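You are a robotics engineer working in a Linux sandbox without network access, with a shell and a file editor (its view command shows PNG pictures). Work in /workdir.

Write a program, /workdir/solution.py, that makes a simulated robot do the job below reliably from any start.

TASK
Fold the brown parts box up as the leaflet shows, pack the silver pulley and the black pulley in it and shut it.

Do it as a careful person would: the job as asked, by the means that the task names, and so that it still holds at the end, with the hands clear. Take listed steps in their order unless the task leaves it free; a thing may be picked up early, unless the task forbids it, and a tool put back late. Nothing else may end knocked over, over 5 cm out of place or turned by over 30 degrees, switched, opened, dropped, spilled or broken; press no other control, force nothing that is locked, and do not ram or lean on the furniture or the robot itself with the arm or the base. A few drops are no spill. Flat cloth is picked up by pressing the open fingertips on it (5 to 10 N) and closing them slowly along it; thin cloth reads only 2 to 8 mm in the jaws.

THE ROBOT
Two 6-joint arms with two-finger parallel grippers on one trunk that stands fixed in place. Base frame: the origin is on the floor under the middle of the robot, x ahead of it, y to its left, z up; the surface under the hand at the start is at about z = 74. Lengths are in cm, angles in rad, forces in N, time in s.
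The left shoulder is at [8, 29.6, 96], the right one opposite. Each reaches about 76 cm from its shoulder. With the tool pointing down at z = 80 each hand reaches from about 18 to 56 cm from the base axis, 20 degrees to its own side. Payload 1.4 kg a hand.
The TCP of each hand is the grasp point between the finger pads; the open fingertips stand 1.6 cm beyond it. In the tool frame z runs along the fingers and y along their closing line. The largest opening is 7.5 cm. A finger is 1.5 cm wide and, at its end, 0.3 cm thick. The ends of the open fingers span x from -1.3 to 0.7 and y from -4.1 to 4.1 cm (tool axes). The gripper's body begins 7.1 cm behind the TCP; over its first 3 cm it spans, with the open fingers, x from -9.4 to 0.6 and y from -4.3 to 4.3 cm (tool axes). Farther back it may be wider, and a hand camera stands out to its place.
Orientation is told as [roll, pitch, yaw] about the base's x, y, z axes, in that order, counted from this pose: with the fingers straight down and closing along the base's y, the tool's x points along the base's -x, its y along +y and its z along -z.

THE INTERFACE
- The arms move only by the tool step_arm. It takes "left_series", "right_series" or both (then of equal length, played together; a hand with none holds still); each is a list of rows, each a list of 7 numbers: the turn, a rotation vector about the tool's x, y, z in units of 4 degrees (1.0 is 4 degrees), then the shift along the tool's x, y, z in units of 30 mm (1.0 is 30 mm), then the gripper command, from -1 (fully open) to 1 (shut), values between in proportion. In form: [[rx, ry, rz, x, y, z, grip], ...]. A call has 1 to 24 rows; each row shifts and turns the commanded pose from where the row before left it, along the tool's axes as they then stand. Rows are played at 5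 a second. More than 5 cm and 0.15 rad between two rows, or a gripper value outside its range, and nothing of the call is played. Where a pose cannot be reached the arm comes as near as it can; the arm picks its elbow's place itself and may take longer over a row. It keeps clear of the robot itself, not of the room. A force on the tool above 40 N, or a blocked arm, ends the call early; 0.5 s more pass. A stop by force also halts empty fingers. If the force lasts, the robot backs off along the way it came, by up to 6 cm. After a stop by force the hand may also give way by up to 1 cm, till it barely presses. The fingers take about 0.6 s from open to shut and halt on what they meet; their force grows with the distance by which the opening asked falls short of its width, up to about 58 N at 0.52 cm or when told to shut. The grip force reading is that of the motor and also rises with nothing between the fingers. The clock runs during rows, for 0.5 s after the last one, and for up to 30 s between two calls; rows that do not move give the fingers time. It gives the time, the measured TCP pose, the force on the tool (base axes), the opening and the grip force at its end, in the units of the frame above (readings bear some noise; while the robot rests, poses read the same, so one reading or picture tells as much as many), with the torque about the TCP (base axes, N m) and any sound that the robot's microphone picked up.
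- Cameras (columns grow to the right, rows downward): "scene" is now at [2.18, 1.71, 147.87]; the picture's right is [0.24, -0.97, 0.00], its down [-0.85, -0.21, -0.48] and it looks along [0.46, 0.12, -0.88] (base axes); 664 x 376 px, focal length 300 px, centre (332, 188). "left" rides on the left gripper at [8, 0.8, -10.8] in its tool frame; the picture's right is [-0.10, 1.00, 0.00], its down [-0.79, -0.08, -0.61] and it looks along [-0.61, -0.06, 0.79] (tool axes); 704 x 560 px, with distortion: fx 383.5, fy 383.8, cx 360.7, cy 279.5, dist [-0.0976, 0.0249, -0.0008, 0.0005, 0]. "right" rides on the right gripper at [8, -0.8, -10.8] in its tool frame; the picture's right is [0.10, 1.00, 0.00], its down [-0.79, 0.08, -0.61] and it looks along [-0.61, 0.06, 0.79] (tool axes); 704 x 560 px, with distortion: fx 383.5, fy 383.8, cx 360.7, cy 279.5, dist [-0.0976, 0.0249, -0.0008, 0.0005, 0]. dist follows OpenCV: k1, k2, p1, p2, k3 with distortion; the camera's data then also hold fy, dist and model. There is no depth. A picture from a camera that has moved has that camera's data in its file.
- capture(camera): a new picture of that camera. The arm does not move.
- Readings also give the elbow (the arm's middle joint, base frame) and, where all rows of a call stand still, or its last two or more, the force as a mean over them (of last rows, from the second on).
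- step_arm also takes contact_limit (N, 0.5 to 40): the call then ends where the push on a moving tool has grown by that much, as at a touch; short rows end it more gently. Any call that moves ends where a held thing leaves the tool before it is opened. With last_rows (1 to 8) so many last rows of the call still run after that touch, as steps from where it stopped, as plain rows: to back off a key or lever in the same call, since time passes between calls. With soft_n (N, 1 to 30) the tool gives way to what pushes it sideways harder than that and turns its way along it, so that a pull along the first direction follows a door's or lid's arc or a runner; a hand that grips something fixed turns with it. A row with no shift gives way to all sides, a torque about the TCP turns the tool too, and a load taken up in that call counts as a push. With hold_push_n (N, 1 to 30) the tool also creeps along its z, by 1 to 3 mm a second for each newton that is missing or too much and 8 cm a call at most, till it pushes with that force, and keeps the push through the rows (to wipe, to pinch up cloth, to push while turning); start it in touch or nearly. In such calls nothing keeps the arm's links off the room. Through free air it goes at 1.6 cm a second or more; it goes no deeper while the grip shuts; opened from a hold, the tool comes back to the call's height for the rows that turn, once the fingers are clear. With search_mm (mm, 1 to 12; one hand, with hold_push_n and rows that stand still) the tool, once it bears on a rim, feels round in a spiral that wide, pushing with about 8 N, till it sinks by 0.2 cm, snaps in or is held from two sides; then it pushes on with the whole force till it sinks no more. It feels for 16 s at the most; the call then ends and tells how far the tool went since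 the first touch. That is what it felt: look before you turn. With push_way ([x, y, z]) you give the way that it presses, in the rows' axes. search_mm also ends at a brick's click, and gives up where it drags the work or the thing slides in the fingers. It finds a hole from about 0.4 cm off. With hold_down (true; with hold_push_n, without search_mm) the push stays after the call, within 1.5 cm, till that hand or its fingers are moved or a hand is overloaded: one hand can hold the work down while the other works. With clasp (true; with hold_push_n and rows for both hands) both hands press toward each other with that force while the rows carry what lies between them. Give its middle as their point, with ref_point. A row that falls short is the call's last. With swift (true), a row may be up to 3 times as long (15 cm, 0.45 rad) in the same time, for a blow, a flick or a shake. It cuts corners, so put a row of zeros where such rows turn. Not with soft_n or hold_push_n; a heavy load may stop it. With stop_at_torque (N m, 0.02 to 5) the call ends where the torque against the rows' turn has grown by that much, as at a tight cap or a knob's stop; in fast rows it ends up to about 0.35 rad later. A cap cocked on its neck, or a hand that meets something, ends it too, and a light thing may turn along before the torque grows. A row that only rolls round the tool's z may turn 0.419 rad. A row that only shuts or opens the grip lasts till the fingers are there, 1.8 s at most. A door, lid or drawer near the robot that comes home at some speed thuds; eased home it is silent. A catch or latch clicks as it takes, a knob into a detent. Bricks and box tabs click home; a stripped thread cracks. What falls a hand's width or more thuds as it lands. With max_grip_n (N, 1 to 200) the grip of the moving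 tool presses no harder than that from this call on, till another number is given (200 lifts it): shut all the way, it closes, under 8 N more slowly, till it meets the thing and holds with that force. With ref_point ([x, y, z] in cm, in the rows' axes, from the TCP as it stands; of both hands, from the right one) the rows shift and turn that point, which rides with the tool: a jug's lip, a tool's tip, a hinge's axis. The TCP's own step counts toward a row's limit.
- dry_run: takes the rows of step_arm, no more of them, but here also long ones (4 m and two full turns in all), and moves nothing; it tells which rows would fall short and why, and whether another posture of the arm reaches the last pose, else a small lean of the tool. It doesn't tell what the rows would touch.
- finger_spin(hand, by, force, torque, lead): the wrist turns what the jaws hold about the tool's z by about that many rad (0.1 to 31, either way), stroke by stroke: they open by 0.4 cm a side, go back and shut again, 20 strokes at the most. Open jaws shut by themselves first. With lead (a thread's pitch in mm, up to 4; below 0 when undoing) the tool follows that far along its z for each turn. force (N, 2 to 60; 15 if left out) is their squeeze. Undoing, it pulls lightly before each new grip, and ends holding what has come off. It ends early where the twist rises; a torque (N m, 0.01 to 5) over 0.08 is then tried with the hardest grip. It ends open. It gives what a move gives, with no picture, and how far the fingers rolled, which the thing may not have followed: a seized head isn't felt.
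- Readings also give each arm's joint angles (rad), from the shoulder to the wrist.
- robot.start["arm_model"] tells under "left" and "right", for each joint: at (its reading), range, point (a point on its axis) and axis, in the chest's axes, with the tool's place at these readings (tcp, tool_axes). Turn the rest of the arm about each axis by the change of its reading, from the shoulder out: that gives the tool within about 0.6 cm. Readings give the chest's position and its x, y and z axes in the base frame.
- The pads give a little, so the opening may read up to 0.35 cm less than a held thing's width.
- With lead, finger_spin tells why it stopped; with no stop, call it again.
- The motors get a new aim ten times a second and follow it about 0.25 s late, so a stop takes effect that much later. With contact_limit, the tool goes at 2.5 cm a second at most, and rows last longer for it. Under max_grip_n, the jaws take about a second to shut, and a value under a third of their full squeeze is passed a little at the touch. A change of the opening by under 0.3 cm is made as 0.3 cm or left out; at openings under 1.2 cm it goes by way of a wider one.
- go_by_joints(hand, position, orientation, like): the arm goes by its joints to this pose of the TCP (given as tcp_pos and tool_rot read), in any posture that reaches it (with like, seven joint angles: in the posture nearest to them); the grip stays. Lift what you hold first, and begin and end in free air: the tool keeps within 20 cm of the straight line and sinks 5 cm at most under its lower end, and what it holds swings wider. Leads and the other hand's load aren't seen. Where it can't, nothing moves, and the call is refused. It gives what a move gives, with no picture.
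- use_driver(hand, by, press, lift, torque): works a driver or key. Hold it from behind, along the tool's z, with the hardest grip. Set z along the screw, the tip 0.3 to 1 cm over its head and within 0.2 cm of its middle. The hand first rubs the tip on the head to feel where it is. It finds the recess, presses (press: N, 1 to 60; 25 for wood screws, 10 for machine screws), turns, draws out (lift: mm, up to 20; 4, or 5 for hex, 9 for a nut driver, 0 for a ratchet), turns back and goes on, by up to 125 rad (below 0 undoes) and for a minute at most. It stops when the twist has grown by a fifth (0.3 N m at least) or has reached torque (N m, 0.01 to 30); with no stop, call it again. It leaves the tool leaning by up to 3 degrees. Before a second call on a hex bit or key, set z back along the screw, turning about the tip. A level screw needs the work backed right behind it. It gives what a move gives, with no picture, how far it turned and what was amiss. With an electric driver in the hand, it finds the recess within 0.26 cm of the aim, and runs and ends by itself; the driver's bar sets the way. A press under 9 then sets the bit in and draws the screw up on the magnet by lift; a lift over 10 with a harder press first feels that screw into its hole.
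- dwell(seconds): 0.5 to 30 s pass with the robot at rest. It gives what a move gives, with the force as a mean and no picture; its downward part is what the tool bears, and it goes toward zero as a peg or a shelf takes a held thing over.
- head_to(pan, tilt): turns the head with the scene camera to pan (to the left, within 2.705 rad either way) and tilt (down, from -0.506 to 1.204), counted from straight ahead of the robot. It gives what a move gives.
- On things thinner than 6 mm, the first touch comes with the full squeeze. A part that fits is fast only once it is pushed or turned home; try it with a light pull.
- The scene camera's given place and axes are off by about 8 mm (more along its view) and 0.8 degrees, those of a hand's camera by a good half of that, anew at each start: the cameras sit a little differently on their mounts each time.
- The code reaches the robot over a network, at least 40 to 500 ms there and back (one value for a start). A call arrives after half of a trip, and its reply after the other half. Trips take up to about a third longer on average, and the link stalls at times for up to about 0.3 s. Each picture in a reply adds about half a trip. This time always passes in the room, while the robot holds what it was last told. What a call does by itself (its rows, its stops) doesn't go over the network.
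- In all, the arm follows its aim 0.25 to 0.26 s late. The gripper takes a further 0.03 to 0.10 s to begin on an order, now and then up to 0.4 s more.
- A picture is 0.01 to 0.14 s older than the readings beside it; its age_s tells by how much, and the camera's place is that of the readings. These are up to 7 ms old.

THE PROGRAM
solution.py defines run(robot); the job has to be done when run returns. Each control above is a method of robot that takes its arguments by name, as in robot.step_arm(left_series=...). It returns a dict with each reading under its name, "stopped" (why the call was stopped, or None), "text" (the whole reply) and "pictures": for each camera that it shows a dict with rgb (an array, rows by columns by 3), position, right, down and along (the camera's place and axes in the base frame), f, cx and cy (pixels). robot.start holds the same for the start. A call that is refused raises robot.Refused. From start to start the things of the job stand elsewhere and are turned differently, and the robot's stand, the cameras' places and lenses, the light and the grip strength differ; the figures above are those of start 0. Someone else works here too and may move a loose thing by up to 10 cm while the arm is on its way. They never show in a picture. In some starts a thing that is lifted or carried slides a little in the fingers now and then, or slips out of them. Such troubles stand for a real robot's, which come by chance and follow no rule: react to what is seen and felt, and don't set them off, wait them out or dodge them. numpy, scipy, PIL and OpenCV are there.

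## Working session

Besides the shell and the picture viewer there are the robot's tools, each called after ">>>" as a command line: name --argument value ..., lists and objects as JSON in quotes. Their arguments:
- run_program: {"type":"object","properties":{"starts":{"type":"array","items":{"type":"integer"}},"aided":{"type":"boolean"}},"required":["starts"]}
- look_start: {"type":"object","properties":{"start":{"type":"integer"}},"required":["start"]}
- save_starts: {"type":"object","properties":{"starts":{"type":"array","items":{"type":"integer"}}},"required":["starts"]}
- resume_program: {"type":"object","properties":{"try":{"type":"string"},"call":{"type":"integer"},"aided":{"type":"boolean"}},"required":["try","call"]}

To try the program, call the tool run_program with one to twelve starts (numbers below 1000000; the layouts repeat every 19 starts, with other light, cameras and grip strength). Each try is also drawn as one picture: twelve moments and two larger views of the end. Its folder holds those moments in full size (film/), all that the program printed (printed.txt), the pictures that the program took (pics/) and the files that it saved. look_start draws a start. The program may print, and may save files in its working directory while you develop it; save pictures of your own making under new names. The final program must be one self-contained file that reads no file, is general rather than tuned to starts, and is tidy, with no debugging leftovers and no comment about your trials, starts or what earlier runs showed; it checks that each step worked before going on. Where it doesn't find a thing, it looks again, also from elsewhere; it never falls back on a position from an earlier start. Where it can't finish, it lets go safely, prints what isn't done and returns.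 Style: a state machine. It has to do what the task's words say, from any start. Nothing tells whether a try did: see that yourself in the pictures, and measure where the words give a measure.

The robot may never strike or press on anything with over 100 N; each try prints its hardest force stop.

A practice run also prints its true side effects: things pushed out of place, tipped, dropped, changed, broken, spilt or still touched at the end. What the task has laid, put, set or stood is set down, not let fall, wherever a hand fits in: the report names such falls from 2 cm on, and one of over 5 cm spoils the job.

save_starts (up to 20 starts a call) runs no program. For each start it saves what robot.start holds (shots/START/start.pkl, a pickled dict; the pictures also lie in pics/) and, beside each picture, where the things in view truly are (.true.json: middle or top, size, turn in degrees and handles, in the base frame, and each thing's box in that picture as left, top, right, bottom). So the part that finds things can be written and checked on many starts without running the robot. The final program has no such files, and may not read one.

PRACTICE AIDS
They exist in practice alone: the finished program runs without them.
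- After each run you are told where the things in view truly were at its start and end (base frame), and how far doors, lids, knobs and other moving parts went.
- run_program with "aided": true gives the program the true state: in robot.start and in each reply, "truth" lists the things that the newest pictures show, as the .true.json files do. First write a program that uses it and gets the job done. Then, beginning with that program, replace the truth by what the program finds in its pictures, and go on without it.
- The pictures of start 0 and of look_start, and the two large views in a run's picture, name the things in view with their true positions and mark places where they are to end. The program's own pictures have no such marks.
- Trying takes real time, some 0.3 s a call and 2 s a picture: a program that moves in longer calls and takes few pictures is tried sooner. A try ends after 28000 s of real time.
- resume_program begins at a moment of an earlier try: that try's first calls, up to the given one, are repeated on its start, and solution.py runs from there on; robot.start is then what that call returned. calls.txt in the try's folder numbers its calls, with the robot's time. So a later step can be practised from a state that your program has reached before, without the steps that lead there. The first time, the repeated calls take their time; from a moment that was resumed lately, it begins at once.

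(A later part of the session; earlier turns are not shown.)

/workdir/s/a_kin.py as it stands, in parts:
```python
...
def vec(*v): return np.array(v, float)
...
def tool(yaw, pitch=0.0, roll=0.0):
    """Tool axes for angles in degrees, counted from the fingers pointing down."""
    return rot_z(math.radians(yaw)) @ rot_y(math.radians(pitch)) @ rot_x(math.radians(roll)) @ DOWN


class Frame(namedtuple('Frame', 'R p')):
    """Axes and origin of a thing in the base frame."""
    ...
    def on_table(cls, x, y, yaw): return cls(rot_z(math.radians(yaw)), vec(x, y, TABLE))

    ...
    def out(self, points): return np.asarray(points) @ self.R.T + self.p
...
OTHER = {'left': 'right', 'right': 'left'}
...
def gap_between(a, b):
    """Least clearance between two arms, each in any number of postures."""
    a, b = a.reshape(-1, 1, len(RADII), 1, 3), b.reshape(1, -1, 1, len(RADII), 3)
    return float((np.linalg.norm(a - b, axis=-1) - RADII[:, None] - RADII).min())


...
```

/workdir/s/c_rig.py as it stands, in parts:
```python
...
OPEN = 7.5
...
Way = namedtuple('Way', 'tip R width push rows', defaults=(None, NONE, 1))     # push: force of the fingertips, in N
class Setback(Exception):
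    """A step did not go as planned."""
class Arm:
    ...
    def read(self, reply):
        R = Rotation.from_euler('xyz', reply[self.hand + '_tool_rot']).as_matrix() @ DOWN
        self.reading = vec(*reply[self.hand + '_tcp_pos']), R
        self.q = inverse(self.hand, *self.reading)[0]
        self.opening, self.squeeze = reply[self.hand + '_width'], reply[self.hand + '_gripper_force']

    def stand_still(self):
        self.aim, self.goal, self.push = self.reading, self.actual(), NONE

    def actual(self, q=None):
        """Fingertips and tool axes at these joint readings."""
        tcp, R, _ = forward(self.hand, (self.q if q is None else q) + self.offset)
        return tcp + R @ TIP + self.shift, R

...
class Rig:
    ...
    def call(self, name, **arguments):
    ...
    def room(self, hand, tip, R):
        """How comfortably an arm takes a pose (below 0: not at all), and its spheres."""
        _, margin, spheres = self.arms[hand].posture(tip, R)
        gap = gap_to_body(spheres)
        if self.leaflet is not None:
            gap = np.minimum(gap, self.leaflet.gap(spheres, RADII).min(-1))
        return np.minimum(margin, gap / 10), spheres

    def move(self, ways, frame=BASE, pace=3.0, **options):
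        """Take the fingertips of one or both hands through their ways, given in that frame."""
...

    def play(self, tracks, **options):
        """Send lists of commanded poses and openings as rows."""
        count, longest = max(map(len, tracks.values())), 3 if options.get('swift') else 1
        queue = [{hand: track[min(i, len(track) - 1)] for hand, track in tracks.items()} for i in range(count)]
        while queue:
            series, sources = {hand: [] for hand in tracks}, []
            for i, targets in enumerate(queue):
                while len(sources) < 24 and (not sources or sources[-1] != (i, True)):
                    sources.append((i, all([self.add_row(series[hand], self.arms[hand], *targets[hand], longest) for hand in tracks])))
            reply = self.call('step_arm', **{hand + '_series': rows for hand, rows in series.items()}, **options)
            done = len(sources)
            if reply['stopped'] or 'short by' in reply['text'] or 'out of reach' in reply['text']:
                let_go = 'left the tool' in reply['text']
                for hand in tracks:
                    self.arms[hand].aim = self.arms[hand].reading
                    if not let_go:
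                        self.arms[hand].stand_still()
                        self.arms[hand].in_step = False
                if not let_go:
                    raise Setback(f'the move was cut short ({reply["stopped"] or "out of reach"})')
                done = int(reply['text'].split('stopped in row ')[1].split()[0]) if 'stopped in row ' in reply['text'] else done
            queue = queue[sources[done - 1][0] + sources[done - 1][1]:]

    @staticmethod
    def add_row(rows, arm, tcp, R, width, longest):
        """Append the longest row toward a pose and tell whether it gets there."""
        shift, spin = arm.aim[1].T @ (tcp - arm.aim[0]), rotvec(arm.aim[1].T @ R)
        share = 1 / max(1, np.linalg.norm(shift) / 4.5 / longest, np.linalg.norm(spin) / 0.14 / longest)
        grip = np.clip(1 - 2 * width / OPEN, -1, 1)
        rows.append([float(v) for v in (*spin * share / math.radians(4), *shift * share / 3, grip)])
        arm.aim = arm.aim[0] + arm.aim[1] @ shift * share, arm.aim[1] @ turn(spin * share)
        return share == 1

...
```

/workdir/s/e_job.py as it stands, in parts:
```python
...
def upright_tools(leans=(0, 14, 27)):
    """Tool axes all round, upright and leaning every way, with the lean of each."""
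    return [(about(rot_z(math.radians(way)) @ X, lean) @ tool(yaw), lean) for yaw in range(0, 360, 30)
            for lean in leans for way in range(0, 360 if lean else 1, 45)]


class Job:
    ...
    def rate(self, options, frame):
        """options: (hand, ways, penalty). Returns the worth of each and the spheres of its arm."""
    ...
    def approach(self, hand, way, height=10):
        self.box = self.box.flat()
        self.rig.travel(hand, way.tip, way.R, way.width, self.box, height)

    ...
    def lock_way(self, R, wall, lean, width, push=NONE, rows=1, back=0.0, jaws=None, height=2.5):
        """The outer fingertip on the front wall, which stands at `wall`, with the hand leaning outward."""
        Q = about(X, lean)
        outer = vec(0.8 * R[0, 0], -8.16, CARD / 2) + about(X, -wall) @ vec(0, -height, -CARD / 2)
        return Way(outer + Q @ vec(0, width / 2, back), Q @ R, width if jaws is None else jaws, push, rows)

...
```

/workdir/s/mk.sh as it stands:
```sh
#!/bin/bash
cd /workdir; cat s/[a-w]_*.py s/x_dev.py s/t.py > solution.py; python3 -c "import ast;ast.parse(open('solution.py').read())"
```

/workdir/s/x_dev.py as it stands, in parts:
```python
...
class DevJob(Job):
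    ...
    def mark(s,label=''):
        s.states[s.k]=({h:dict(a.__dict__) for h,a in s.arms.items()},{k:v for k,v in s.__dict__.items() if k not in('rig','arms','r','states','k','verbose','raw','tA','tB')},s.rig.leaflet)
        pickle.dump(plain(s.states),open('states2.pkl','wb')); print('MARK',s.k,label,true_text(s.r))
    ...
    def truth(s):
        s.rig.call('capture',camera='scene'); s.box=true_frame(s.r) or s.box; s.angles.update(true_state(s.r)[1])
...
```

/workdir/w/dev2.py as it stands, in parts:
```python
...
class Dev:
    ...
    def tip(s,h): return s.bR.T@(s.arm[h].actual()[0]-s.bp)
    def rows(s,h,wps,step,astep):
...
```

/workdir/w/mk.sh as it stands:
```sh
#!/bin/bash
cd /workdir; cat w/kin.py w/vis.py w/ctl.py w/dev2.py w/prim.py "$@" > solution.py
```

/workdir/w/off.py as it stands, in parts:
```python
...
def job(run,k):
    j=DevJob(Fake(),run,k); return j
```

>>> resume_program --try "059_start6" --call 260 --aided true

```text
start 6: the program ran to its end; ended at 746 s after 12 calls; force stops 0; side effects: pk box is still touched; pk box front is still touched; pk box inner is still touched; picture: runs/060_start6/film.png
truly, at the start (base frame, cm): brown parts box middle [34.8, 3.3, 74.1], turned -19.0 degrees; silver pulley middle [51.8, -10.0, 75.3], turned 134.0 degrees; brown parts box inside top [34.9, 3.5, 74.3], turned -19.0 degrees; black pulley middle [29.3, -18.9, 75.3], turned 109.0 degrees; brown parts box left back ear middle [27.6, 16.4, 74.1], turned to 0.0 degrees (shut 90.0, open 0.0); brown parts box back wall middle [38.1, 12.9, 74.1], turned to -0.0 degrees (shut 90.0, open 0.0); brown parts box left side middle [24.3, 6.9, 74.1], turned to 0.0 degrees (shut 90.0, open 0.0); brown parts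 box left lid wing middle [31.7, 25.5, 74.1], turned to 0.0 degrees (shut 90.0, open 0.0); brown parts box lid middle [41.2, 22.0, 74.1], turned to 0.0 degrees (shut 90.0, open 0.0); brown parts box inner wall middle [30.1, -10.5, 74.1], turned to 0.0 degrees (shut 90.0, open 0.0); brown parts box right back ear middle [48.6, 9.3, 74.1], turned to 0.0 degrees (shut 90.0, open 0.0); brown parts box left front ear middle [21.0, -2.8, 74.1], turned to 0.0 degrees (shut 90.0, open 0.0); brown parts box wall top middle [30.8, -8.4, 74.1], turned to 0.0 degrees (shut 90.0, open 0.0); brown parts box front wall middle [31.6, -6.3, 74.1], turned to -0.0 degrees (shut 90.0, open 0.0); brown parts box right side middle [45.3, -0.3, 74.1], turned to 0.0 degrees (shut 90.0, open 0.0); brown parts box right lid wing middle [50.9, 19.0, 74.1], turned to 0.0 degrees (shut 90.0, open 0.0)
truly, at the end (base frame, cm): brown parts box middle [41.1, 12.2, 74.1], turned -2.0 degrees; silver pulley middle [51.8, -10.0, 75.3], turned 134.0 degrees; brown parts box inside top [41.1, 12.4, 74.3], turned -2.0 degrees; brown parts box front wall middle [40.9, 4.1, 76.1], turned to 90.7 degrees (shut 90.0, open 0.0); brown parts box inner wall middle [40.9, 4.7, 76.5], turned to 120.9 degrees (shut 90.0, open 0.0); brown parts box wall top middle [40.9, 4.4, 78.2], turned to 58.3 degrees (shut 90.0, open 0.0); brown parts box left front ear middle [34.1, 4.6, 76.2], turned to 90.0 degrees (shut 90.0, open 0.0); brown parts box right front ear middle [47.7, 4.2, 76.2], turned to 90.0 degrees (shut 90.0, open 0.0); brown parts box left side middle [31.9, 12.5, 76.1], turned to 87.2 degrees (shut 90.0, open 0.0); brown parts box right side middle [50.4, 12.0, 76.1], turned to 87.2 degrees (shut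 90.0, open 0.0); brown parts box left back ear middle [34.3, 20.6, 76.2], turned to 80.3 degrees (shut 90.0, open 0.0); brown parts box right back ear middle [48.4, 20.1, 76.2], turned to 83.2 degrees (shut 90.0, open 0.0); brown parts box back wall middle [41.5, 22.4, 74.1], turned to 0.0 degrees (shut 90.0, open 0.0); brown parts box lid middle [41.7, 32.0, 74.2], turned to -0.0 degrees (shut 90.0, open 0.0); brown parts box left lid wing middle [31.6, 32.5, 74.2], turned to 0.3 degrees (shut 90.0, open 0.0); brown parts box lid flap middle [42.0, 41.1, 74.2], turned to 0.0 degrees (shut 90.0, open 0.0)
truly, parts that move: brown parts box left back ear turns from 90 (shut) to 0 (open) degrees: 0 at the start, 0 to 80.3 on the way, 80.3 at the end; brown parts box back wall turns from 90 (shut) to 0 (open) degrees: -0 at the start, -0.7 to 5.6 on the way, 0 at the end; brown parts box left side turns from 90 (shut) to 0 (open) degrees: 0 at the start, 0 to 87.2 on the way, 87.2 at the end; brown parts box left lid wing turns from 90 (shut) to 0 (open) degrees: 0 at the start, 0 to 0.3 on the way, 0.3 at the end; brown parts box lid turns from 90 (shut) to 0 (open) degrees: 0 at the start, -0.1 to 0 on the way, -0 at the end; brown parts box inner wall turns from 90 (shut) to 0 (open) degrees: 0 at the start, 0 to 125.3 on the way, 120.9 at the end; brown parts box right back ear turns from 90 (shut) to 0 (open) degrees: 0 at the start, 0 to 83.3 on the way, 83.2 at the end; brown parts box left front ear turns from 90 (shut) to 0 (open) degrees: 0 at the start, 0 to 103 on the way, 90 at the end
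  261 r to [-0.8  -7.46  1.69] err [-0.05 -0.2  -1.21] [-1.2 -0.8 -0.1] w1.9 g8.9 LS=86 RS=86 LFE=90 RFE=90 LBE=80 RBE=83 FW=91 WT=36 IW=125 B(40.0,8.4,74.2,-4.0,0)
  262 r to [-0.8  -7.81  1.68] err [-0.1  -0.11 -1.31] [-0.9 -0.8  0.1] w1.0 g20.6 LS=87 RS=87 LFE=90 RFE=90 LBE=80 RBE=83 FW=91 WT=55 IW=122 B(40.0,8.6,74.2,-4.0,0)
  263 l to [0.15 5.43 7.58] err [ 4.36 -1.7   6.54] [ -8.6 -14.4  -0.8] w7.5 g0.0 LS=87 RS=87 LFE=90 RFE=90 LBE=80 RBE=83 FW=91 WT=58 IW=121 B(39.9,8.7,74.3,-4.0,1)
MARK 264 alone LS=87 RS=87 LFE=90 RFE=90 LBE=80 RBE=83 FW=91 WT=58 IW=120 B(39.9,8.8,74.3,-4.0,1)
  265 r to [-0.8  -7.87  1.64] err [-0.07 -0.07 -1.2 ] [0.7 0.3 0.1] w0.9 g22.7 LS=87 RS=87 LFE=90 RFE=90 LBE=80 RBE=83 FW=91 WT=59 IW=120 B(40.1,8.8,74.2,-3.0,1)
  266 r to [-0.8  -7.95  1.63] err [ 0.07  0.29 -0.75] [1.9 0.5 0.2] w0.9 g25.5 LS=87 RS=87 LFE=90 RFE=90 LBE=80 RBE=83 FW=91 WT=59 IW=120 BW=2 B(40.1,9.1,74.5,-3.0,2)
  267 r to [-0.8  -8.02  1.63] err [ 0.2   0.77 -0.09] [3.6 0.5 0.2] w1.0 g26.8 LS=87 RS=87 LFE=90 RFE=90 LBE=80 RBE=83 FW=91 WT=59 IW=120 BW=5 B(40.2,9.5,74.8,-3.0,5)
  268 r to [-0.8  -8.1   1.63] err [0.35 1.3  0.21] [ 4.8  0.6 -0. ] w1.1 g28.2 LS=87 RS=87 LFE=90 RFE=90 LBE=80 RBE=83 FW=91 WT=59 IW=120 BW=6 B(40.3,9.8,74.9,-3.0,6)
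  269 r to [-0.8  -8.17  1.65] err [ 1.61  4.1  -1.21] [13.5 -3.   1.5] w1.2 g23.6 LS=87 RS=87 LFE=90 RFE=90 LBE=80 RBE=83 FW=91 WT=58 IW=121 B(41.2,12.2,74.2,-2.0,0)
  271 r to [-0.8  -8.17  1.65] err [ 1.57  4.08 -1.25] [13.5 -2.9  1.4] w1.2 g23.4 LS=87 RS=87 LFE=90 RFE=90 LBE=80 RBE=83 FW=91 WT=58 IW=121 B(41.1,12.2,74.1,-2.0,0)
MARK 271 squeezed LS=87 RS=87 LFE=90 RFE=90 LBE=80 RBE=83 FW=91 WT=58 IW=121 B(41.1,12.2,74.1,-2.0,0)
```

```bash
cd /workdir; cat > w/e.py <<'E'
exec(open('/workdir/w/off.py').read())
j=job('060',264)
tools=upright_tools((0,12,24,36))
def search(box,hand,xw,pitch,yaw=0):
    j.box=box; R=tool(yaw,pitch)
    W=[j.lock_way(R,30,45,OPEN,back=6),j.lock_way(R,90,45,OPEN),j.lock_way(R,90,0,1,height=0.5)]
    W=[w._replace(tip=w.tip*[0,1,1]+X*xw) for w in W]
    r=[j.rig.room(hand,box.out(w.tip),box.R@w.R) for w in W]; m=min(a[0] for a in r); sp=r[-1][1]
    if m<0.1: return None
    opts=[(OTHER[hand],[Way(vec(x,-7.8,z),Rp) for z in (9,3)],0.002*lean) for x in (-8,-5,5,8) if abs(x-xw)>3.5 for Rp,lean in tools]
    worth,S=j.rate(opts,box); best=(-9,)
    for i in np.nonzero(worth>0.05)[0]:
        g=gap_between(sp,S[i]); best=max(best,(min(worth[i],g/15),g,worth[i],opts[i][1][0].tip[0],opts[i][1][0].R[:,2].round(2).tolist(),opts[i][1][0].R[:,0].round(2).tolist()))
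    return m,best
for b in ((40,8,0),(40,13,0)):
  box=Frame.on_table(*b); print(b)
  for xw in (-6,-0.8,6):
    for pitch in (-20,0,20):
        r=search(box,'right',xw,pitch)
        if r and len(r[1])>1: print(xw,pitch,'%.2f'%r[0],np.round(r[1][:4],2),*r[1][4:])
E
python3 w/e.py
```

```text
(40, 8, 0)
-6 0 0.46 [0.11 1.69 0.15 8.  ] [-0.0, -0.41, -0.91] [-0.87, 0.46, -0.2]
-6 20 0.29 [-0.04 -0.58  0.23  8.  ] [-0.0, -0.59, -0.81] [-0.87, -0.4, 0.29]
-0.8 -20 0.60 [0.23 3.45 0.23 8.  ] [-0.0, -0.59, -0.81] [-0.87, 0.4, -0.29]
-0.8 0 0.62 [ 0.13  1.96  0.18 -8.  ] [0.42, -0.42, -0.81] [-0.53, -0.83, 0.15]
6 -20 0.80 [ 0.08  1.25  0.11 -5.  ] [0.59, -0.0, -0.81] [-0.7, -0.5, -0.51]
(40, 13, 0)
-6 0 0.46 [0.11 1.69 0.25 8.  ] [-0.0, -0.41, -0.91] [-0.87, 0.46, -0.2]
-0.8 -20 0.60 [0.23 3.45 0.23 8.  ] [-0.0, -0.59, -0.81] [-0.87, 0.4, -0.29]
-0.8 0 0.29 [ 0.13  1.96  0.18 -8.  ] [0.42, -0.42, -0.81] [-0.53, -0.83, 0.15]
6 -20 0.46 [ 0.08  1.25  0.11 -5.  ] [0.59, -0.0, -0.81] [-0.7, -0.5, -0.51]
```

```bash
cd /workdir; python3 - <<'E'
p='s/c_rig.py'; s=open(p).read()
a=s.index("    def play(self"); b=s.index("    @staticmethod\n    def add_row")
s=s[:a]+'''    def play(self, tracks, **options):
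        """Send lists of commanded poses and openings as rows."""
        count, longest = max(map(len, tracks.values())), 3 if options.get('swift') else 1
        queue = [{hand: track[min(i, len(track) - 1)] for hand, track in tracks.items()} for i in range(count)]
        while queue:
            series, sources = {hand: [] for hand in queue[0]}, []
            for i, targets in enumerate(queue):
                while len(sources) < 24 and (not sources or sources[-1] != (i, True)):
                    sources.append((i, all([self.add_row(series[hand], self.arms[hand], *targets[hand], longest) for hand in series])))
            reply = self.call('step_arm', **{hand + '_series': rows for hand, rows in series.items()}, **options)
            done = len(sources)
            if 'left the tool' in reply['text']:
                # A panel has sprung from between the fingers: both arms are told their poses again.
                done = int(reply['text'].split('stopped in row ')[1].split()[0]) - 1 if 'stopped in row ' in reply['text'] else done - 1
                idle = {hand: (*arm.aim, arm.width) for hand, arm in self.arms.items() if arm.push.any()}
                queue = [{**idle, **targets} for targets in queue[sources[done][0]:]]
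                for arm in self.arms.values():
                    arm.aim = arm.reading
            elif reply['stopped'] or 'short by' in reply['text'] or 'out of reach' in reply['text']:
                for arm in self.arms.values():
                    arm.stand_still()
                    arm.in_step = False
                raise Setback(f'the move was cut short ({reply["stopped"] or "out of reach"})')
            else:
                queue = queue[sources[-1][0] + sources[-1][1]:]

'''+s[b:]
open(p,'w').write(s)
E
grep -n "NOTE" -r runs/0[45]*/printed.txt | cut -c1-220 | sed 's/.*NOTE//' | sort | uniq -c | sort -rn | head
cat > s/t.py <<'E'
def run(robot):
    j=DevJob(robot,'060',264)
    hand,R,holder=j.lock_state; arm=j.arms[hand]
    L=lambda *a,**k: j.lock_way(R,*a,**k)
    j.truth(); j.arms[holder].in_step=False
    j.move(hand,[L(90,0,1.0,-Z*3,5,jaws=0,height=1.0)])
    sp=j.rig.room(hand,*arm.actual())[1]
    opts=[(holder,[Way(vec(x,-7.8,z),Rp,0.0) for z in (9,3)],0.002*lean) for x in (-8,-5,5,8) for Rp,lean in upright_tools((0,12,24,36))]
    worth,S=j.rate(opts,j.box)
    i=max(np.nonzero(worth>0.05)[0],key=lambda i:min(worth[i],gap_between(sp,S[i])/15)); w=opts[i][1][0]; print(w,gap_between(sp,S[i]))
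    back=-w.R[:,2]
    top=vec(w.tip[0],-7.7,4.6)
    j.approach(holder,Way(top+back*7,w.R,0.0)); j.verbose=True
    j.move(holder,[Way(top+Z*1.0,w.R,rows=8),Way(top+Z*1.0,w.R,rows=2)]); j.rig.call('capture',camera=holder); j.mark('over')
    for f in (0,6,12,18,24,24):
        j.move(holder,[Way(top,w.R,push=-Z*f,rows=4),Way(top,w.R,push=-Z*f,rows=3)])
    j.mark('pressed');j.rig.call('capture',camera=holder)
E
sh s/mk.sh
```

```text
      1  258 stopped in row 1 (right hand): the held thing left the tool; the commanded pose is now the measured one
      1  257 stopped in row 5 (right hand): the held thing left the tool; the commanded pose is now the measured one
      1  123 stopped in row 4 (left hand): the held thing left the tool; the commanded pose is now the measured one
      1  121 stopped in row 2 (left hand): the held thing left the tool; the commanded pose is now the measured one
```

>>> resume_program --try "060_start6" --call 264 --aided true

```text
start 6: the program ran to its end; ended at 755 s after 13 calls; force stops 0; side effects: pk box is still touched; pk box front is still touched; pk box roll is still touched; pk box inner is still touched; picture: runs/061_start6/film.png
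truly, at the start (base frame, cm): brown parts box middle [34.8, 3.3, 74.1], turned -19.0 degrees; silver pulley middle [51.8, -10.0, 75.3], turned 134.0 degrees; brown parts box inside top [34.9, 3.5, 74.3], turned -19.0 degrees; black pulley middle [29.3, -18.9, 75.3], turned 109.0 degrees; brown parts box left back ear middle [27.6, 16.4, 74.1], turned to 0.0 degrees (shut 90.0, open 0.0); brown parts box back wall middle [38.1, 12.9, 74.1], turned to -0.0 degrees (shut 90.0, open 0.0); brown parts box left side middle [24.3, 6.9, 74.1], turned to 0.0 degrees (shut 90.0, open 0.0); brown parts box left lid wing middle [31.7, 25.5, 74.1], turned to 0.0 degrees (shut 90.0, open 0.0); brown parts box lid middle [41.2, 22.0, 74.1], turned to 0.0 degrees (shut 90.0, open 0.0); brown parts box inner wall middle [30.1, -10.5, 74.1], turned to 0.0 degrees (shut 90.0, open 0.0); brown parts box right back ear middle [48.6, 9.3, 74.1], turned to 0.0 degrees (shut 90.0, open 0.0); brown parts box left front ear middle [21.0, -2.8, 74.1], turned to 0.0 degrees (shut 90.0, open 0.0); brown parts box wall top middle [30.8, -8.4, 74.1], turned to 0.0 degrees (shut 90.0, open 0.0); brown parts box front wall middle [31.6, -6.3, 74.1], turned to -0.0 degrees (shut 90.0, open 0.0); brown parts box right side middle [45.3, -0.3, 74.1], turned to 0.0 degrees (shut 90.0, open 0.0); brown parts box right lid wing middle [50.9, 19.0, 74.1], turned to 0.0 degrees (shut 90.0, open 0.0)
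truly, at the end (base frame, cm): brown parts box middle [40.1, 8.6, 74.3], turned -3.0 degrees; silver pulley middle [51.8, -10.0, 75.3], turned 134.0 degrees; brown parts box inside top [40.1, 8.8, 74.5], turned -3.0 degrees; black pulley middle [29.3, -18.9, 75.3], turned 109.0 degrees; brown parts box front wall middle [39.6, 0.5, 76.3], turned to 90.6 degrees (shut 90.0, open 0.0); brown parts box inner wall middle [39.6, 1.1, 76.6], turned to 119.7 degrees (shut 90.0, open 0.0); brown parts box wall top middle [39.6, 0.9, 78.4], turned to 59.6 degrees (shut 90.0, open 0.0); brown parts box left front ear middle [32.8, 1.2, 76.2], turned to 90.0 degrees (shut 90.0, open 0.0); brown parts box left side middle [30.8, 9.1, 76.1], turned to 87.3 degrees (shut 90.0, open 0.0); brown parts box right side middle [49.3, 8.1, 76.4], turned to 87.3 degrees (shut 90.0, open 0.0); brown parts box right back ear middle [47.5, 16.3, 76.5], turned to 83.2 degrees (shut 90.0, open 0.0); brown parts box back wall middle [40.6, 18.8, 74.3], turned to 0.2 degrees (shut 90.0, open 0.0); brown parts box lid middle [41.1, 28.3, 74.4], turned to 0.2 degrees (shut 90.0, open 0.0); brown parts box left lid wing middle [31.0, 29.1, 74.2], turned to 0.0 degrees (shut 90.0, open 0.0); brown parts box right lid wing middle [51.3, 28.0, 74.5], turned to 0.0 degrees (shut 90.0, open 0.0); leaflet middle [71.7, 10.3, 87.3], turned -97.0 degrees
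truly, parts that move: brown parts box left back ear turns from 90 (shut) to 0 (open) degrees: 0 at the start, 0 to 80.3 on the way, 80.3 at the end; brown parts box back wall turns from 90 (shut) to 0 (open) degrees: -0 at the start, -0.7 to 0.6 on the way, 0.2 at the end; brown parts box left side turns from 90 (shut) to 0 (open) degrees: 0 at the start, 0 to 87.3 on the way, 87.3 at the end; brown parts box left lid wing turns from 90 (shut) to 0 (open) degrees: 0 at the start, 0 to 0 on the way, 0 at the end; brown parts box lid turns from 90 (shut) to 0 (open) degrees: 0 at the start, -0.1 to 0.3 on the way, 0.2 at the end; brown parts box inner wall turns from 90 (shut) to 0 (open) degrees: 0 at the start, 0 to 125.3 on the way, 119.7 at the end; brown parts box right back ear turns from 90 (shut) to 0 (open) degrees: 0 at the start, 0 to 83.3 on the way, 83.2 at the end; brown parts box left front ear turns from 90 (shut) to 0 (open) degrees: 0 at the start, 0 to 90 on the way, 90 at the end
Way(tip=array([-8. , -7.8,  9. ]), R=array([[-0.53, -0.74,  0.42],
       [-0.83,  0.37, -0.42],
       [ 0.15, -0.57, -0.81]]), width=0.0, push=array([0., 0., 0.]), rows=1) 2.1590545259102356
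  269 l to [-8.  -7.7  5.6] err [-0.16  0.04 -0.02] [ 0.2  0.2 -0.2] w0.0 g44.0 LS=87 RS=87 LFE=90 RFE=90 LBE=80 RBE=83 FW=91 WT=59 IW=120 B(40.0,8.7,74.3,-3.0,1)
MARK 270 over LS=87 RS=87 LFE=90 LBE=80 RBE=83 FW=91 WT=59 IW=120 B(40.0,8.7,74.3,-3.0,1)
  271 l to [-8.  -7.7  4.6] err [ 0.14 -0.16  0.35] [-0.3 -0.3 -0.2] w0.0 g44.4 LS=87 RS=87 LFE=90 LBE=80 RBE=83 FW=91 WT=59 IW=120 B(40.1,8.6,74.3,-3.0,1)
  272 l to [-8.  -7.7  4.6] err [0.06 0.02 0.04] [ 0.2 -0.1 -0. ] w0.0 g44.9 LS=87 RS=87 LFE=90 LBE=80 RBE=83 FW=91 WT=59 IW=120 B(40.1,8.6,74.3,-3.0,1)
  273 l to [-8.  -7.7  4.6] err [-0.09  0.21 -0.2 ] [0.6 0.3 0.3] w0.0 g44.6 LS=87 RS=87 LFE=90 LBE=80 RBE=83 FW=91 WT=59 IW=120 B(40.1,8.6,74.3,-3.0,1)
  274 l to [-8.  -7.7  4.6] err [-0.09  0.21 -0.2 ] [0.6 0.3 0.3] w0.0 g44.4 LS=87 RS=87 LFE=90 LBE=80 RBE=83 FW=91 WT=60 IW=120 B(40.1,8.6,74.3,-3.0,1)
  275 l to [-8.  -7.7  4.6] err [-0.09  0.21 -0.2 ] [0.6 0.3 0.3] w0.0 g44.6 LS=87 RS=87 LFE=90 LBE=80 RBE=83 FW=91 WT=60 IW=120 B(40.1,8.6,74.3,-3.0,1)
  276 l to [-8.  -7.7  4.6] err [-0.09  0.21 -0.2 ] [0.6 0.3 0.3] w0.0 g44.0 LS=87 RS=87 LFE=90 LBE=80 RBE=83 FW=91 WT=60 IW=120 B(40.1,8.6,74.3,-3.0,1)
MARK 276 pressed LS=87 RS=87 LFE=90 LBE=80 RBE=83 FW=91 WT=60 IW=120 B(40.1,8.6,74.3,-3.0,1)
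```

```bash
cd /workdir; ls; ls s w; wc -l s/*.py; cat s/mk.sh
```

```text
pics
runs
s
shots
solution.py
start0
w
s:
a_kin.py
b_box.py
c_rig.py
d_eye.py
e_job.py
mk.sh
t.py
x_dev.py

w:
a.png
ana1.py
ana2.py
ana3.py
ana4.py
col.npy
crops.py
ctl.py
dev.py
dev2.py
e.py
feas.py
fitcol.py
kin.py
last.sh
lib0.py
m0.png
m1.png
mk.sh
mont.py
off.npy
off.py
outline.py
prim.py
rect.py
rect2.py
replay.py
t1.py
t2.py
vis.py
  124 s/a_kin.py
   82 s/b_box.py
  195 s/c_rig.py
  176 s/d_eye.py
  326 s/e_job.py
   17 s/t.py
   84 s/x_dev.py
 1004 total
#!/bin/bash
cd /workdir; cat s/[a-w]_*.py s/x_dev.py s/t.py > solution.py; python3 -c "import ast;ast.parse(open('solution.py').read())"
```

```bash
cd /workdir; cat s/a_kin.py s/b_box.py
```

```text
import math
from collections import namedtuple
from itertools import product

import cv2
import numpy as np
from scipy.optimize import least_squares
from scipy.spatial.transform import Rotation

# ---------------------------------------------------------------- geometry helpers

X, Y, Z = np.eye(3)
NONE = np.zeros(3)
DOWN = np.diag([-1., 1., -1.])      # tool axes with the fingers straight down
TABLE = 74.0


def vec(*v): return np.array(v, float)
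def unit(v): return np.asarray(v, float) / np.linalg.norm(v)
def sind(a): return math.sin(math.radians(a))
def cosd(a): return math.cos(math.radians(a))
def turn(v): return Rotation.from_rotvec(v).as_matrix()
def rotvec(R): return Rotation.from_matrix(R).as_rotvec()
def about(axis, degrees): return turn(np.asarray(axis, float) * math.radians(degrees))
def rot_x(a): return np.array([[1, 0, 0], [0, math.cos(a), -math.sin(a)], [0, math.sin(a), math.cos(a)]])
def rot_y(a): return np.array([[math.cos(a), 0, math.sin(a)], [0, 1, 0], [-math.sin(a), 0, math.cos(a)]])
def rot_z(a): return np.array([[math.cos(a), -math.sin(a), 0], [math.sin(a), math.cos(a), 0], [0, 0, 1]])


def tool(yaw, pitch=0.0, roll=0.0):
    """Tool axes for angles in degrees, counted from the fingers pointing down."""
    return rot_z(math.radians(yaw)) @ rot_y(math.radians(pitch)) @ rot_x(math.radians(roll)) @ DOWN


class Frame(namedtuple('Frame', 'R p')):
    """Axes and origin of a thing in the base frame."""

    @classmethod
    def on_table(cls, x, y, yaw): return cls(rot_z(math.radians(yaw)), vec(x, y, TABLE))

    @property
    def yaw(self): return math.degrees(math.atan2(self.R[1, 0], self.R[0, 0]))
    def flat(self): return Frame.on_table(*self.p[:2], self.yaw)
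    def out(self, points): return np.asarray(points) @ self.R.T + self.p
    def into(self, points): return (np.asarray(points) - self.p) @ self.R


BASE = Frame(np.eye(3), NONE)

# ---------------------------------------------------------------- arm kinematics

SIGN = {'left': 1, 'right': -1}
OTHER = {'left': 'right', 'right': 'left'}
LOWEST = vec(-2.583, -1.536, 0.035, -1.536, 0.035, -2.059)
HIGHEST = vec(3.019, 2.059, 3.054, 1.536, 3.107, 2.059)
STIFFNESS = vec(80, 80, 80, 10, 10, 10)         # N m per rad
UPPER_ARM, FOREARM, ELBOW_BEND, WRIST = 26.4, math.hypot(24.5, 6), math.atan2(6, 24.5), 7.4
FLANGE_TO_TCP = vec(-4.4, 0, -16.63)
TIP = vec(-0.27, 0, 1.82)                       # end of the fingers in the tool frame
APEX = vec(0.52, 0, 1.5)                        # the corner of a fingertip that the hand camera sees
# Spheres (x, y, z, radius; tool frame) round a hand, and the radii along the forearm and wrist.
HAND = np.array([[-.4, 1, -.39, 1.19], [-4.47, 1.73, -5.44, 1.03], [-2.13, 4.88, -6.69, 1.34], [-6.83, 4.81, -9.3, .3],
                 [-6.24, 1.21, -17.13, 5.43], [10.12, 1.46, -10.9, .5], [2.35, .47, -12.92, 1.4]])
HAND = np.r_[HAND, HAND * [1, -1, 1, 1]]
RADII = np.r_[HAND[:, 3], 3.5, 3.5, 4.09, 3.37, 3.43]


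def shoulder(hand): return vec(6, 30 * SIGN[hand], 96)


def forward(hand, q):
    """TCP, tool axes and the Jacobian of the fingertips for six joint angles."""
    s = SIGN[hand]
    A = rot_z(-s * q[0])
    across, points = A[:, 1], [shoulder(hand), shoulder(hand) + 2 * A[:, 0]]
    for angle, link in ((q[1], (0, 0, UPPER_ARM)), (q[2] - math.pi / 2, (24.5, 0, 6)), (q[3] - math.pi / 2, (0, 0, -WRIST))):
        A = A @ rot_y(angle)
        points.append(points[-1] + A @ link)
    B = A @ rot_x(s * (q[4] - math.pi / 2)) @ rot_z(s * q[5])
    tcp, R = points[4] + B @ FLANGE_TO_TCP, B @ DOWN
    axes = np.array([-s * Z, across, across, across, s * A[:, 0], s * B[:, 2]])
    return tcp, R, np.c_[np.cross(axes, tcp + R @ TIP - np.array(points + points[4:])), axes].T


def inverse(hand, tcp, R):
    """Joint angles, their margin to the limits and the arm's spheres, for one pose or an array of poses."""
    s, A = SIGN[hand], R @ DOWN
    flange = tcp - A @ FLANGE_TO_TCP
    W = flange - shoulder(hand)
    azimuth = np.arctan2(W[..., 1], W[..., 0])
    c, n = np.cos(azimuth), np.sin(azimuth)
    ahead = c[..., None] * A[..., 0, :] + n[..., None] * A[..., 1, :]
    aside = c[..., None] * A[..., 1, :] - n[..., None] * A[..., 0, :]
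    tilt = np.arctan2(ahead[..., 2], A[..., 2, 2])
    r, z = np.hypot(W[..., 0], W[..., 1]) - 2 + WRIST * np.sin(tilt), W[..., 2] + WRIST * np.cos(tilt)
    span = np.hypot(r, z)
    bend = np.arccos(np.clip((span ** 2 - UPPER_ARM ** 2 - FOREARM ** 2) / (2 * UPPER_ARM * FOREARM), -1, 1))
    lift = np.arctan2(r, z) - np.arctan2(FOREARM * np.sin(bend), UPPER_ARM + FOREARM * np.cos(bend))
    q = np.stack([-s * azimuth, lift, bend + ELBOW_BEND, tilt - lift - bend - ELBOW_BEND + math.pi,
                  math.pi / 2 - s * np.arcsin(np.clip(aside[..., 2], -1, 1)), s * np.arctan2(aside[..., 0], aside[..., 1])], -1)
    margin = np.minimum(np.minimum(q - LOWEST, HIGHEST - q).min(-1), (UPPER_ARM + FOREARM - span) / 10)

    def point(r, z): return shoulder(hand) + np.stack([(r + 2) * c, (r + 2) * n, z], -1)
    elbow, wrist = point(UPPER_ARM * np.sin(lift), UPPER_ARM * np.cos(lift)), point(r, z)
    links = np.stack([(elbow + wrist) / 2, (elbow + 3 * wrist) / 4, wrist, (wrist + flange) / 2, flange], -2)
    return q, margin, np.concatenate([tcp[..., None, :] + np.einsum('...ij,kj->...ki', R, HAND[:, :3]), links], -2)


def gap_to_body(spheres):
    """Clearance to the plate that carries both arms."""
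    dx, dz = spheres[..., 0] - 17.6, np.abs(spheres[..., 2] - 83.5) - 2.8
    return (np.hypot(np.maximum(dx, 0), np.maximum(dz, 0)) + np.minimum(np.maximum(dx, dz), 0) - RADII).min(-1)


def gap_between(a, b):
    """Least clearance between two arms, each in any number of postures."""
    a, b = a.reshape(-1, 1, len(RADII), 1, 3), b.reshape(1, -1, 1, len(RADII), 3)
    return float((np.linalg.norm(a - b, axis=-1) - RADII[:, None] - RADII).min())


def tip_drop(R, width):
    """How far the lowest corner of the fingertips lies under their middle."""
    return 0.7 * abs(R[2, 0]) + (width / 2 + 0.15) * abs(R[2, 1])

# ---------------------------------------------------------------- the box

CARD = 0.3
def _mirror(poly): return [(-x, y) for x, y in poly][::-1]
def _sym(half): return half + _mirror(half)
_side = [(9.15, -7.82), (13.07, -7.82), (13.07, 7.82), (9.15, 7.82)]
_fear = [(9.45, -12.87), (11.88, -12.87), (12.87, -10.85), (12.87, -7.82), (9.45, -7.82)]
_bear = [(9.45, 7.82), (12.87, 7.82), (12.87, 10.5), (11.88, 12.48), (9.45, 12.48)]
_wing = [(8.68, 12.65), (9.3, 12.8), (9.92, 13.24), (10.62, 13.99), (11.24, 14.98), (11.82, 16.1), (11.82, 25.57), (8.68, 26.8)]
# name: parent, point on the crease, crease axis, outline (anticlockwise, on the flat blank)
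PANELS = {
    'floor': (None, None, None, _sym([(9.15, -8.16), (9.15, 8.16)])),
    'left side': ('floor', (-9.15, 0), (0, 1), _mirror(_side)),
    'right side': ('floor', (9.15, 0), (0, -1), _side),
    'left front ear': ('left side', (0, -7.82), (-1, 0), _mirror(_fear)),
    'right front ear': ('right side', (0, -7.82), (-1, 0), _fear),
    'left back ear': ('left side', (0, 7.82), (1, 0), _mirror(_bear)),
    'right back ear': ('right side', (0, 7.82), (1, 0), _bear),
    'front wall': ('floor', (0, -8.16), (-1, 0), _sym([(9.3, -12.07), (9.3, -9.2), (9.15, -8.16)])),
    'wall top': ('front wall', (0, -12.07), (-1, 0), _sym([(8.9, -12.73), (8.9, -12.07)])),
    'inner wall': ('wall top', (0, -12.73), (-1, 0), _sym([(3.25, -16.47), (3.4, -16.77), (6.7, -16.77), (6.85, -16.47), (8.6, -16.47), (8.89, -12.73)])),
    'back wall': ('floor', (0, 8.16), (1, 0), _sym([(9.15, 8.16), (9.15, 12.05)])),
    'lid': ('back wall', (0, 12.05), (1, 0), _sym([(8.68, 12.05), (8.68, 27.34)])),
    'left wing': ('lid', (-8.68, 0), (0, 1), _mirror(_wing)),
    'right wing': ('lid', (8.68, 0), (0, -1), _wing),
    'flap': ('lid', (0, 27.34), (1, 0), _sym([(8.28, 27.34), (7.07, 30.5)])),
}
SLOT = [(3.22, -7.3), (6.87, -7.3), (6.87, -7.73), (3.22, -7.73)]
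NAMES = list(PANELS)

PARENT = [NAMES.index(PANELS[name][0]) if name != 'floor' else 0 for name in NAMES]
HINGE = np.array([(0, 0, 0)] + [(*PANELS[name][1], 0) for name in NAMES[1:]], float)
AXIS = np.array([(0, 0, 0)] + [(*PANELS[name][2], 0) for name in NAMES[1:]], float)
CARRIES = np.eye(len(NAMES), dtype=bool)        # [i, j]: crease i moves panel j
for _i in range(1, len(NAMES)):
    CARRIES[:, _i] |= CARRIES[:, PARENT[_i]]


def half_planes(outline):
    hull = cv2.convexHull(np.array(outline, 'f4'))[:, 0].astype(float)
    normals = [unit([b[1] - a[1], a[0] - b[0]]) for a, b in zip(hull, np.roll(hull, -1, 0))]
    return np.resize([[*n, -n @ a] for n, a in zip(normals, hull)], (8, 3))


BOUNDS = np.array([half_planes(PANELS[name][3]) for name in NAMES])


def outline_points(gap=0.4):
    """Points round each panel: place, way out, panel, and their crease (0 on a cut edge, -1 at a slot)."""
    rows = []
    for i, outline in [(i, PANELS[name][3]) for i, name in enumerate(NAMES)] + [(0, SLOT), (0, _mirror(SLOT))]:
        for a, b in zip(np.array(outline), np.roll(outline, -1, 0)):
            n, count = unit([b[1] - a[1], a[0] - b[0]]), int(np.linalg.norm(b - a) / gap)
            for p in a + np.outer((np.arange(count) + 0.5) / max(count, 1), b - a):
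                beside = [j for j in np.nonzero((BOUNDS @ [*(p + 0.03 * n), 1]).max(1) < 0)[0] if j != i]
                rows.append([*p, 0, *n, 0, i, -1 if len(outline) == 4 and abs(p[1] + 7.5) < 0.3 and i == 0 and abs(p[0]) < 7 else max(i, beside[0]) if beside else 0])
    rows = np.array(rows)
    return rows[:, :3], rows[:, 3:6], rows[:, 6].astype(int), rows[:, 7].astype(int)


RIM, RIM_OUT, RIM_PANEL, RIM_CREASE = outline_points()


class Shape:
    """The box in its own frame, with its creases at given angles."""

    def __init__(self, angles):
        self.angles = np.array([0] + [angles[name] for name in NAMES[1:]], float)
        self.R, self.p = Rotation.from_rotvec(AXIS * np.radians(self.angles)[:, None]).as_matrix(), np.zeros((len(NAMES), 3))
        self.p[0] = Z * CARD / 2
        for i, parent in list(enumerate(PARENT))[1:]:
            self.p[i] = self.p[parent] + self.R[parent] @ (HINGE[i] - self.R[i] @ HINGE[i])
            self.R[i] = self.R[parent] @ self.R[i]

    def frame(self, name): return Frame(self.R[NAMES.index(name)], self.p[NAMES.index(name)])

    def hits(self, eye, rays):
        """How far along each ray the plane of each panel is met within its outline."""
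        start, way = np.einsum('ikj,ik->ij', self.R, eye - self.p)[:, None], rays @ self.R
        far = -start[..., 2] / (way[..., 2] + 1e-12)
        met = (start + far[..., None] * way) * [1, 1, 0] + Z
        return np.where((far > 0) & ((met @ BOUNDS.transpose(0, 2, 1)).max(-1) < 0), far, np.inf)
```

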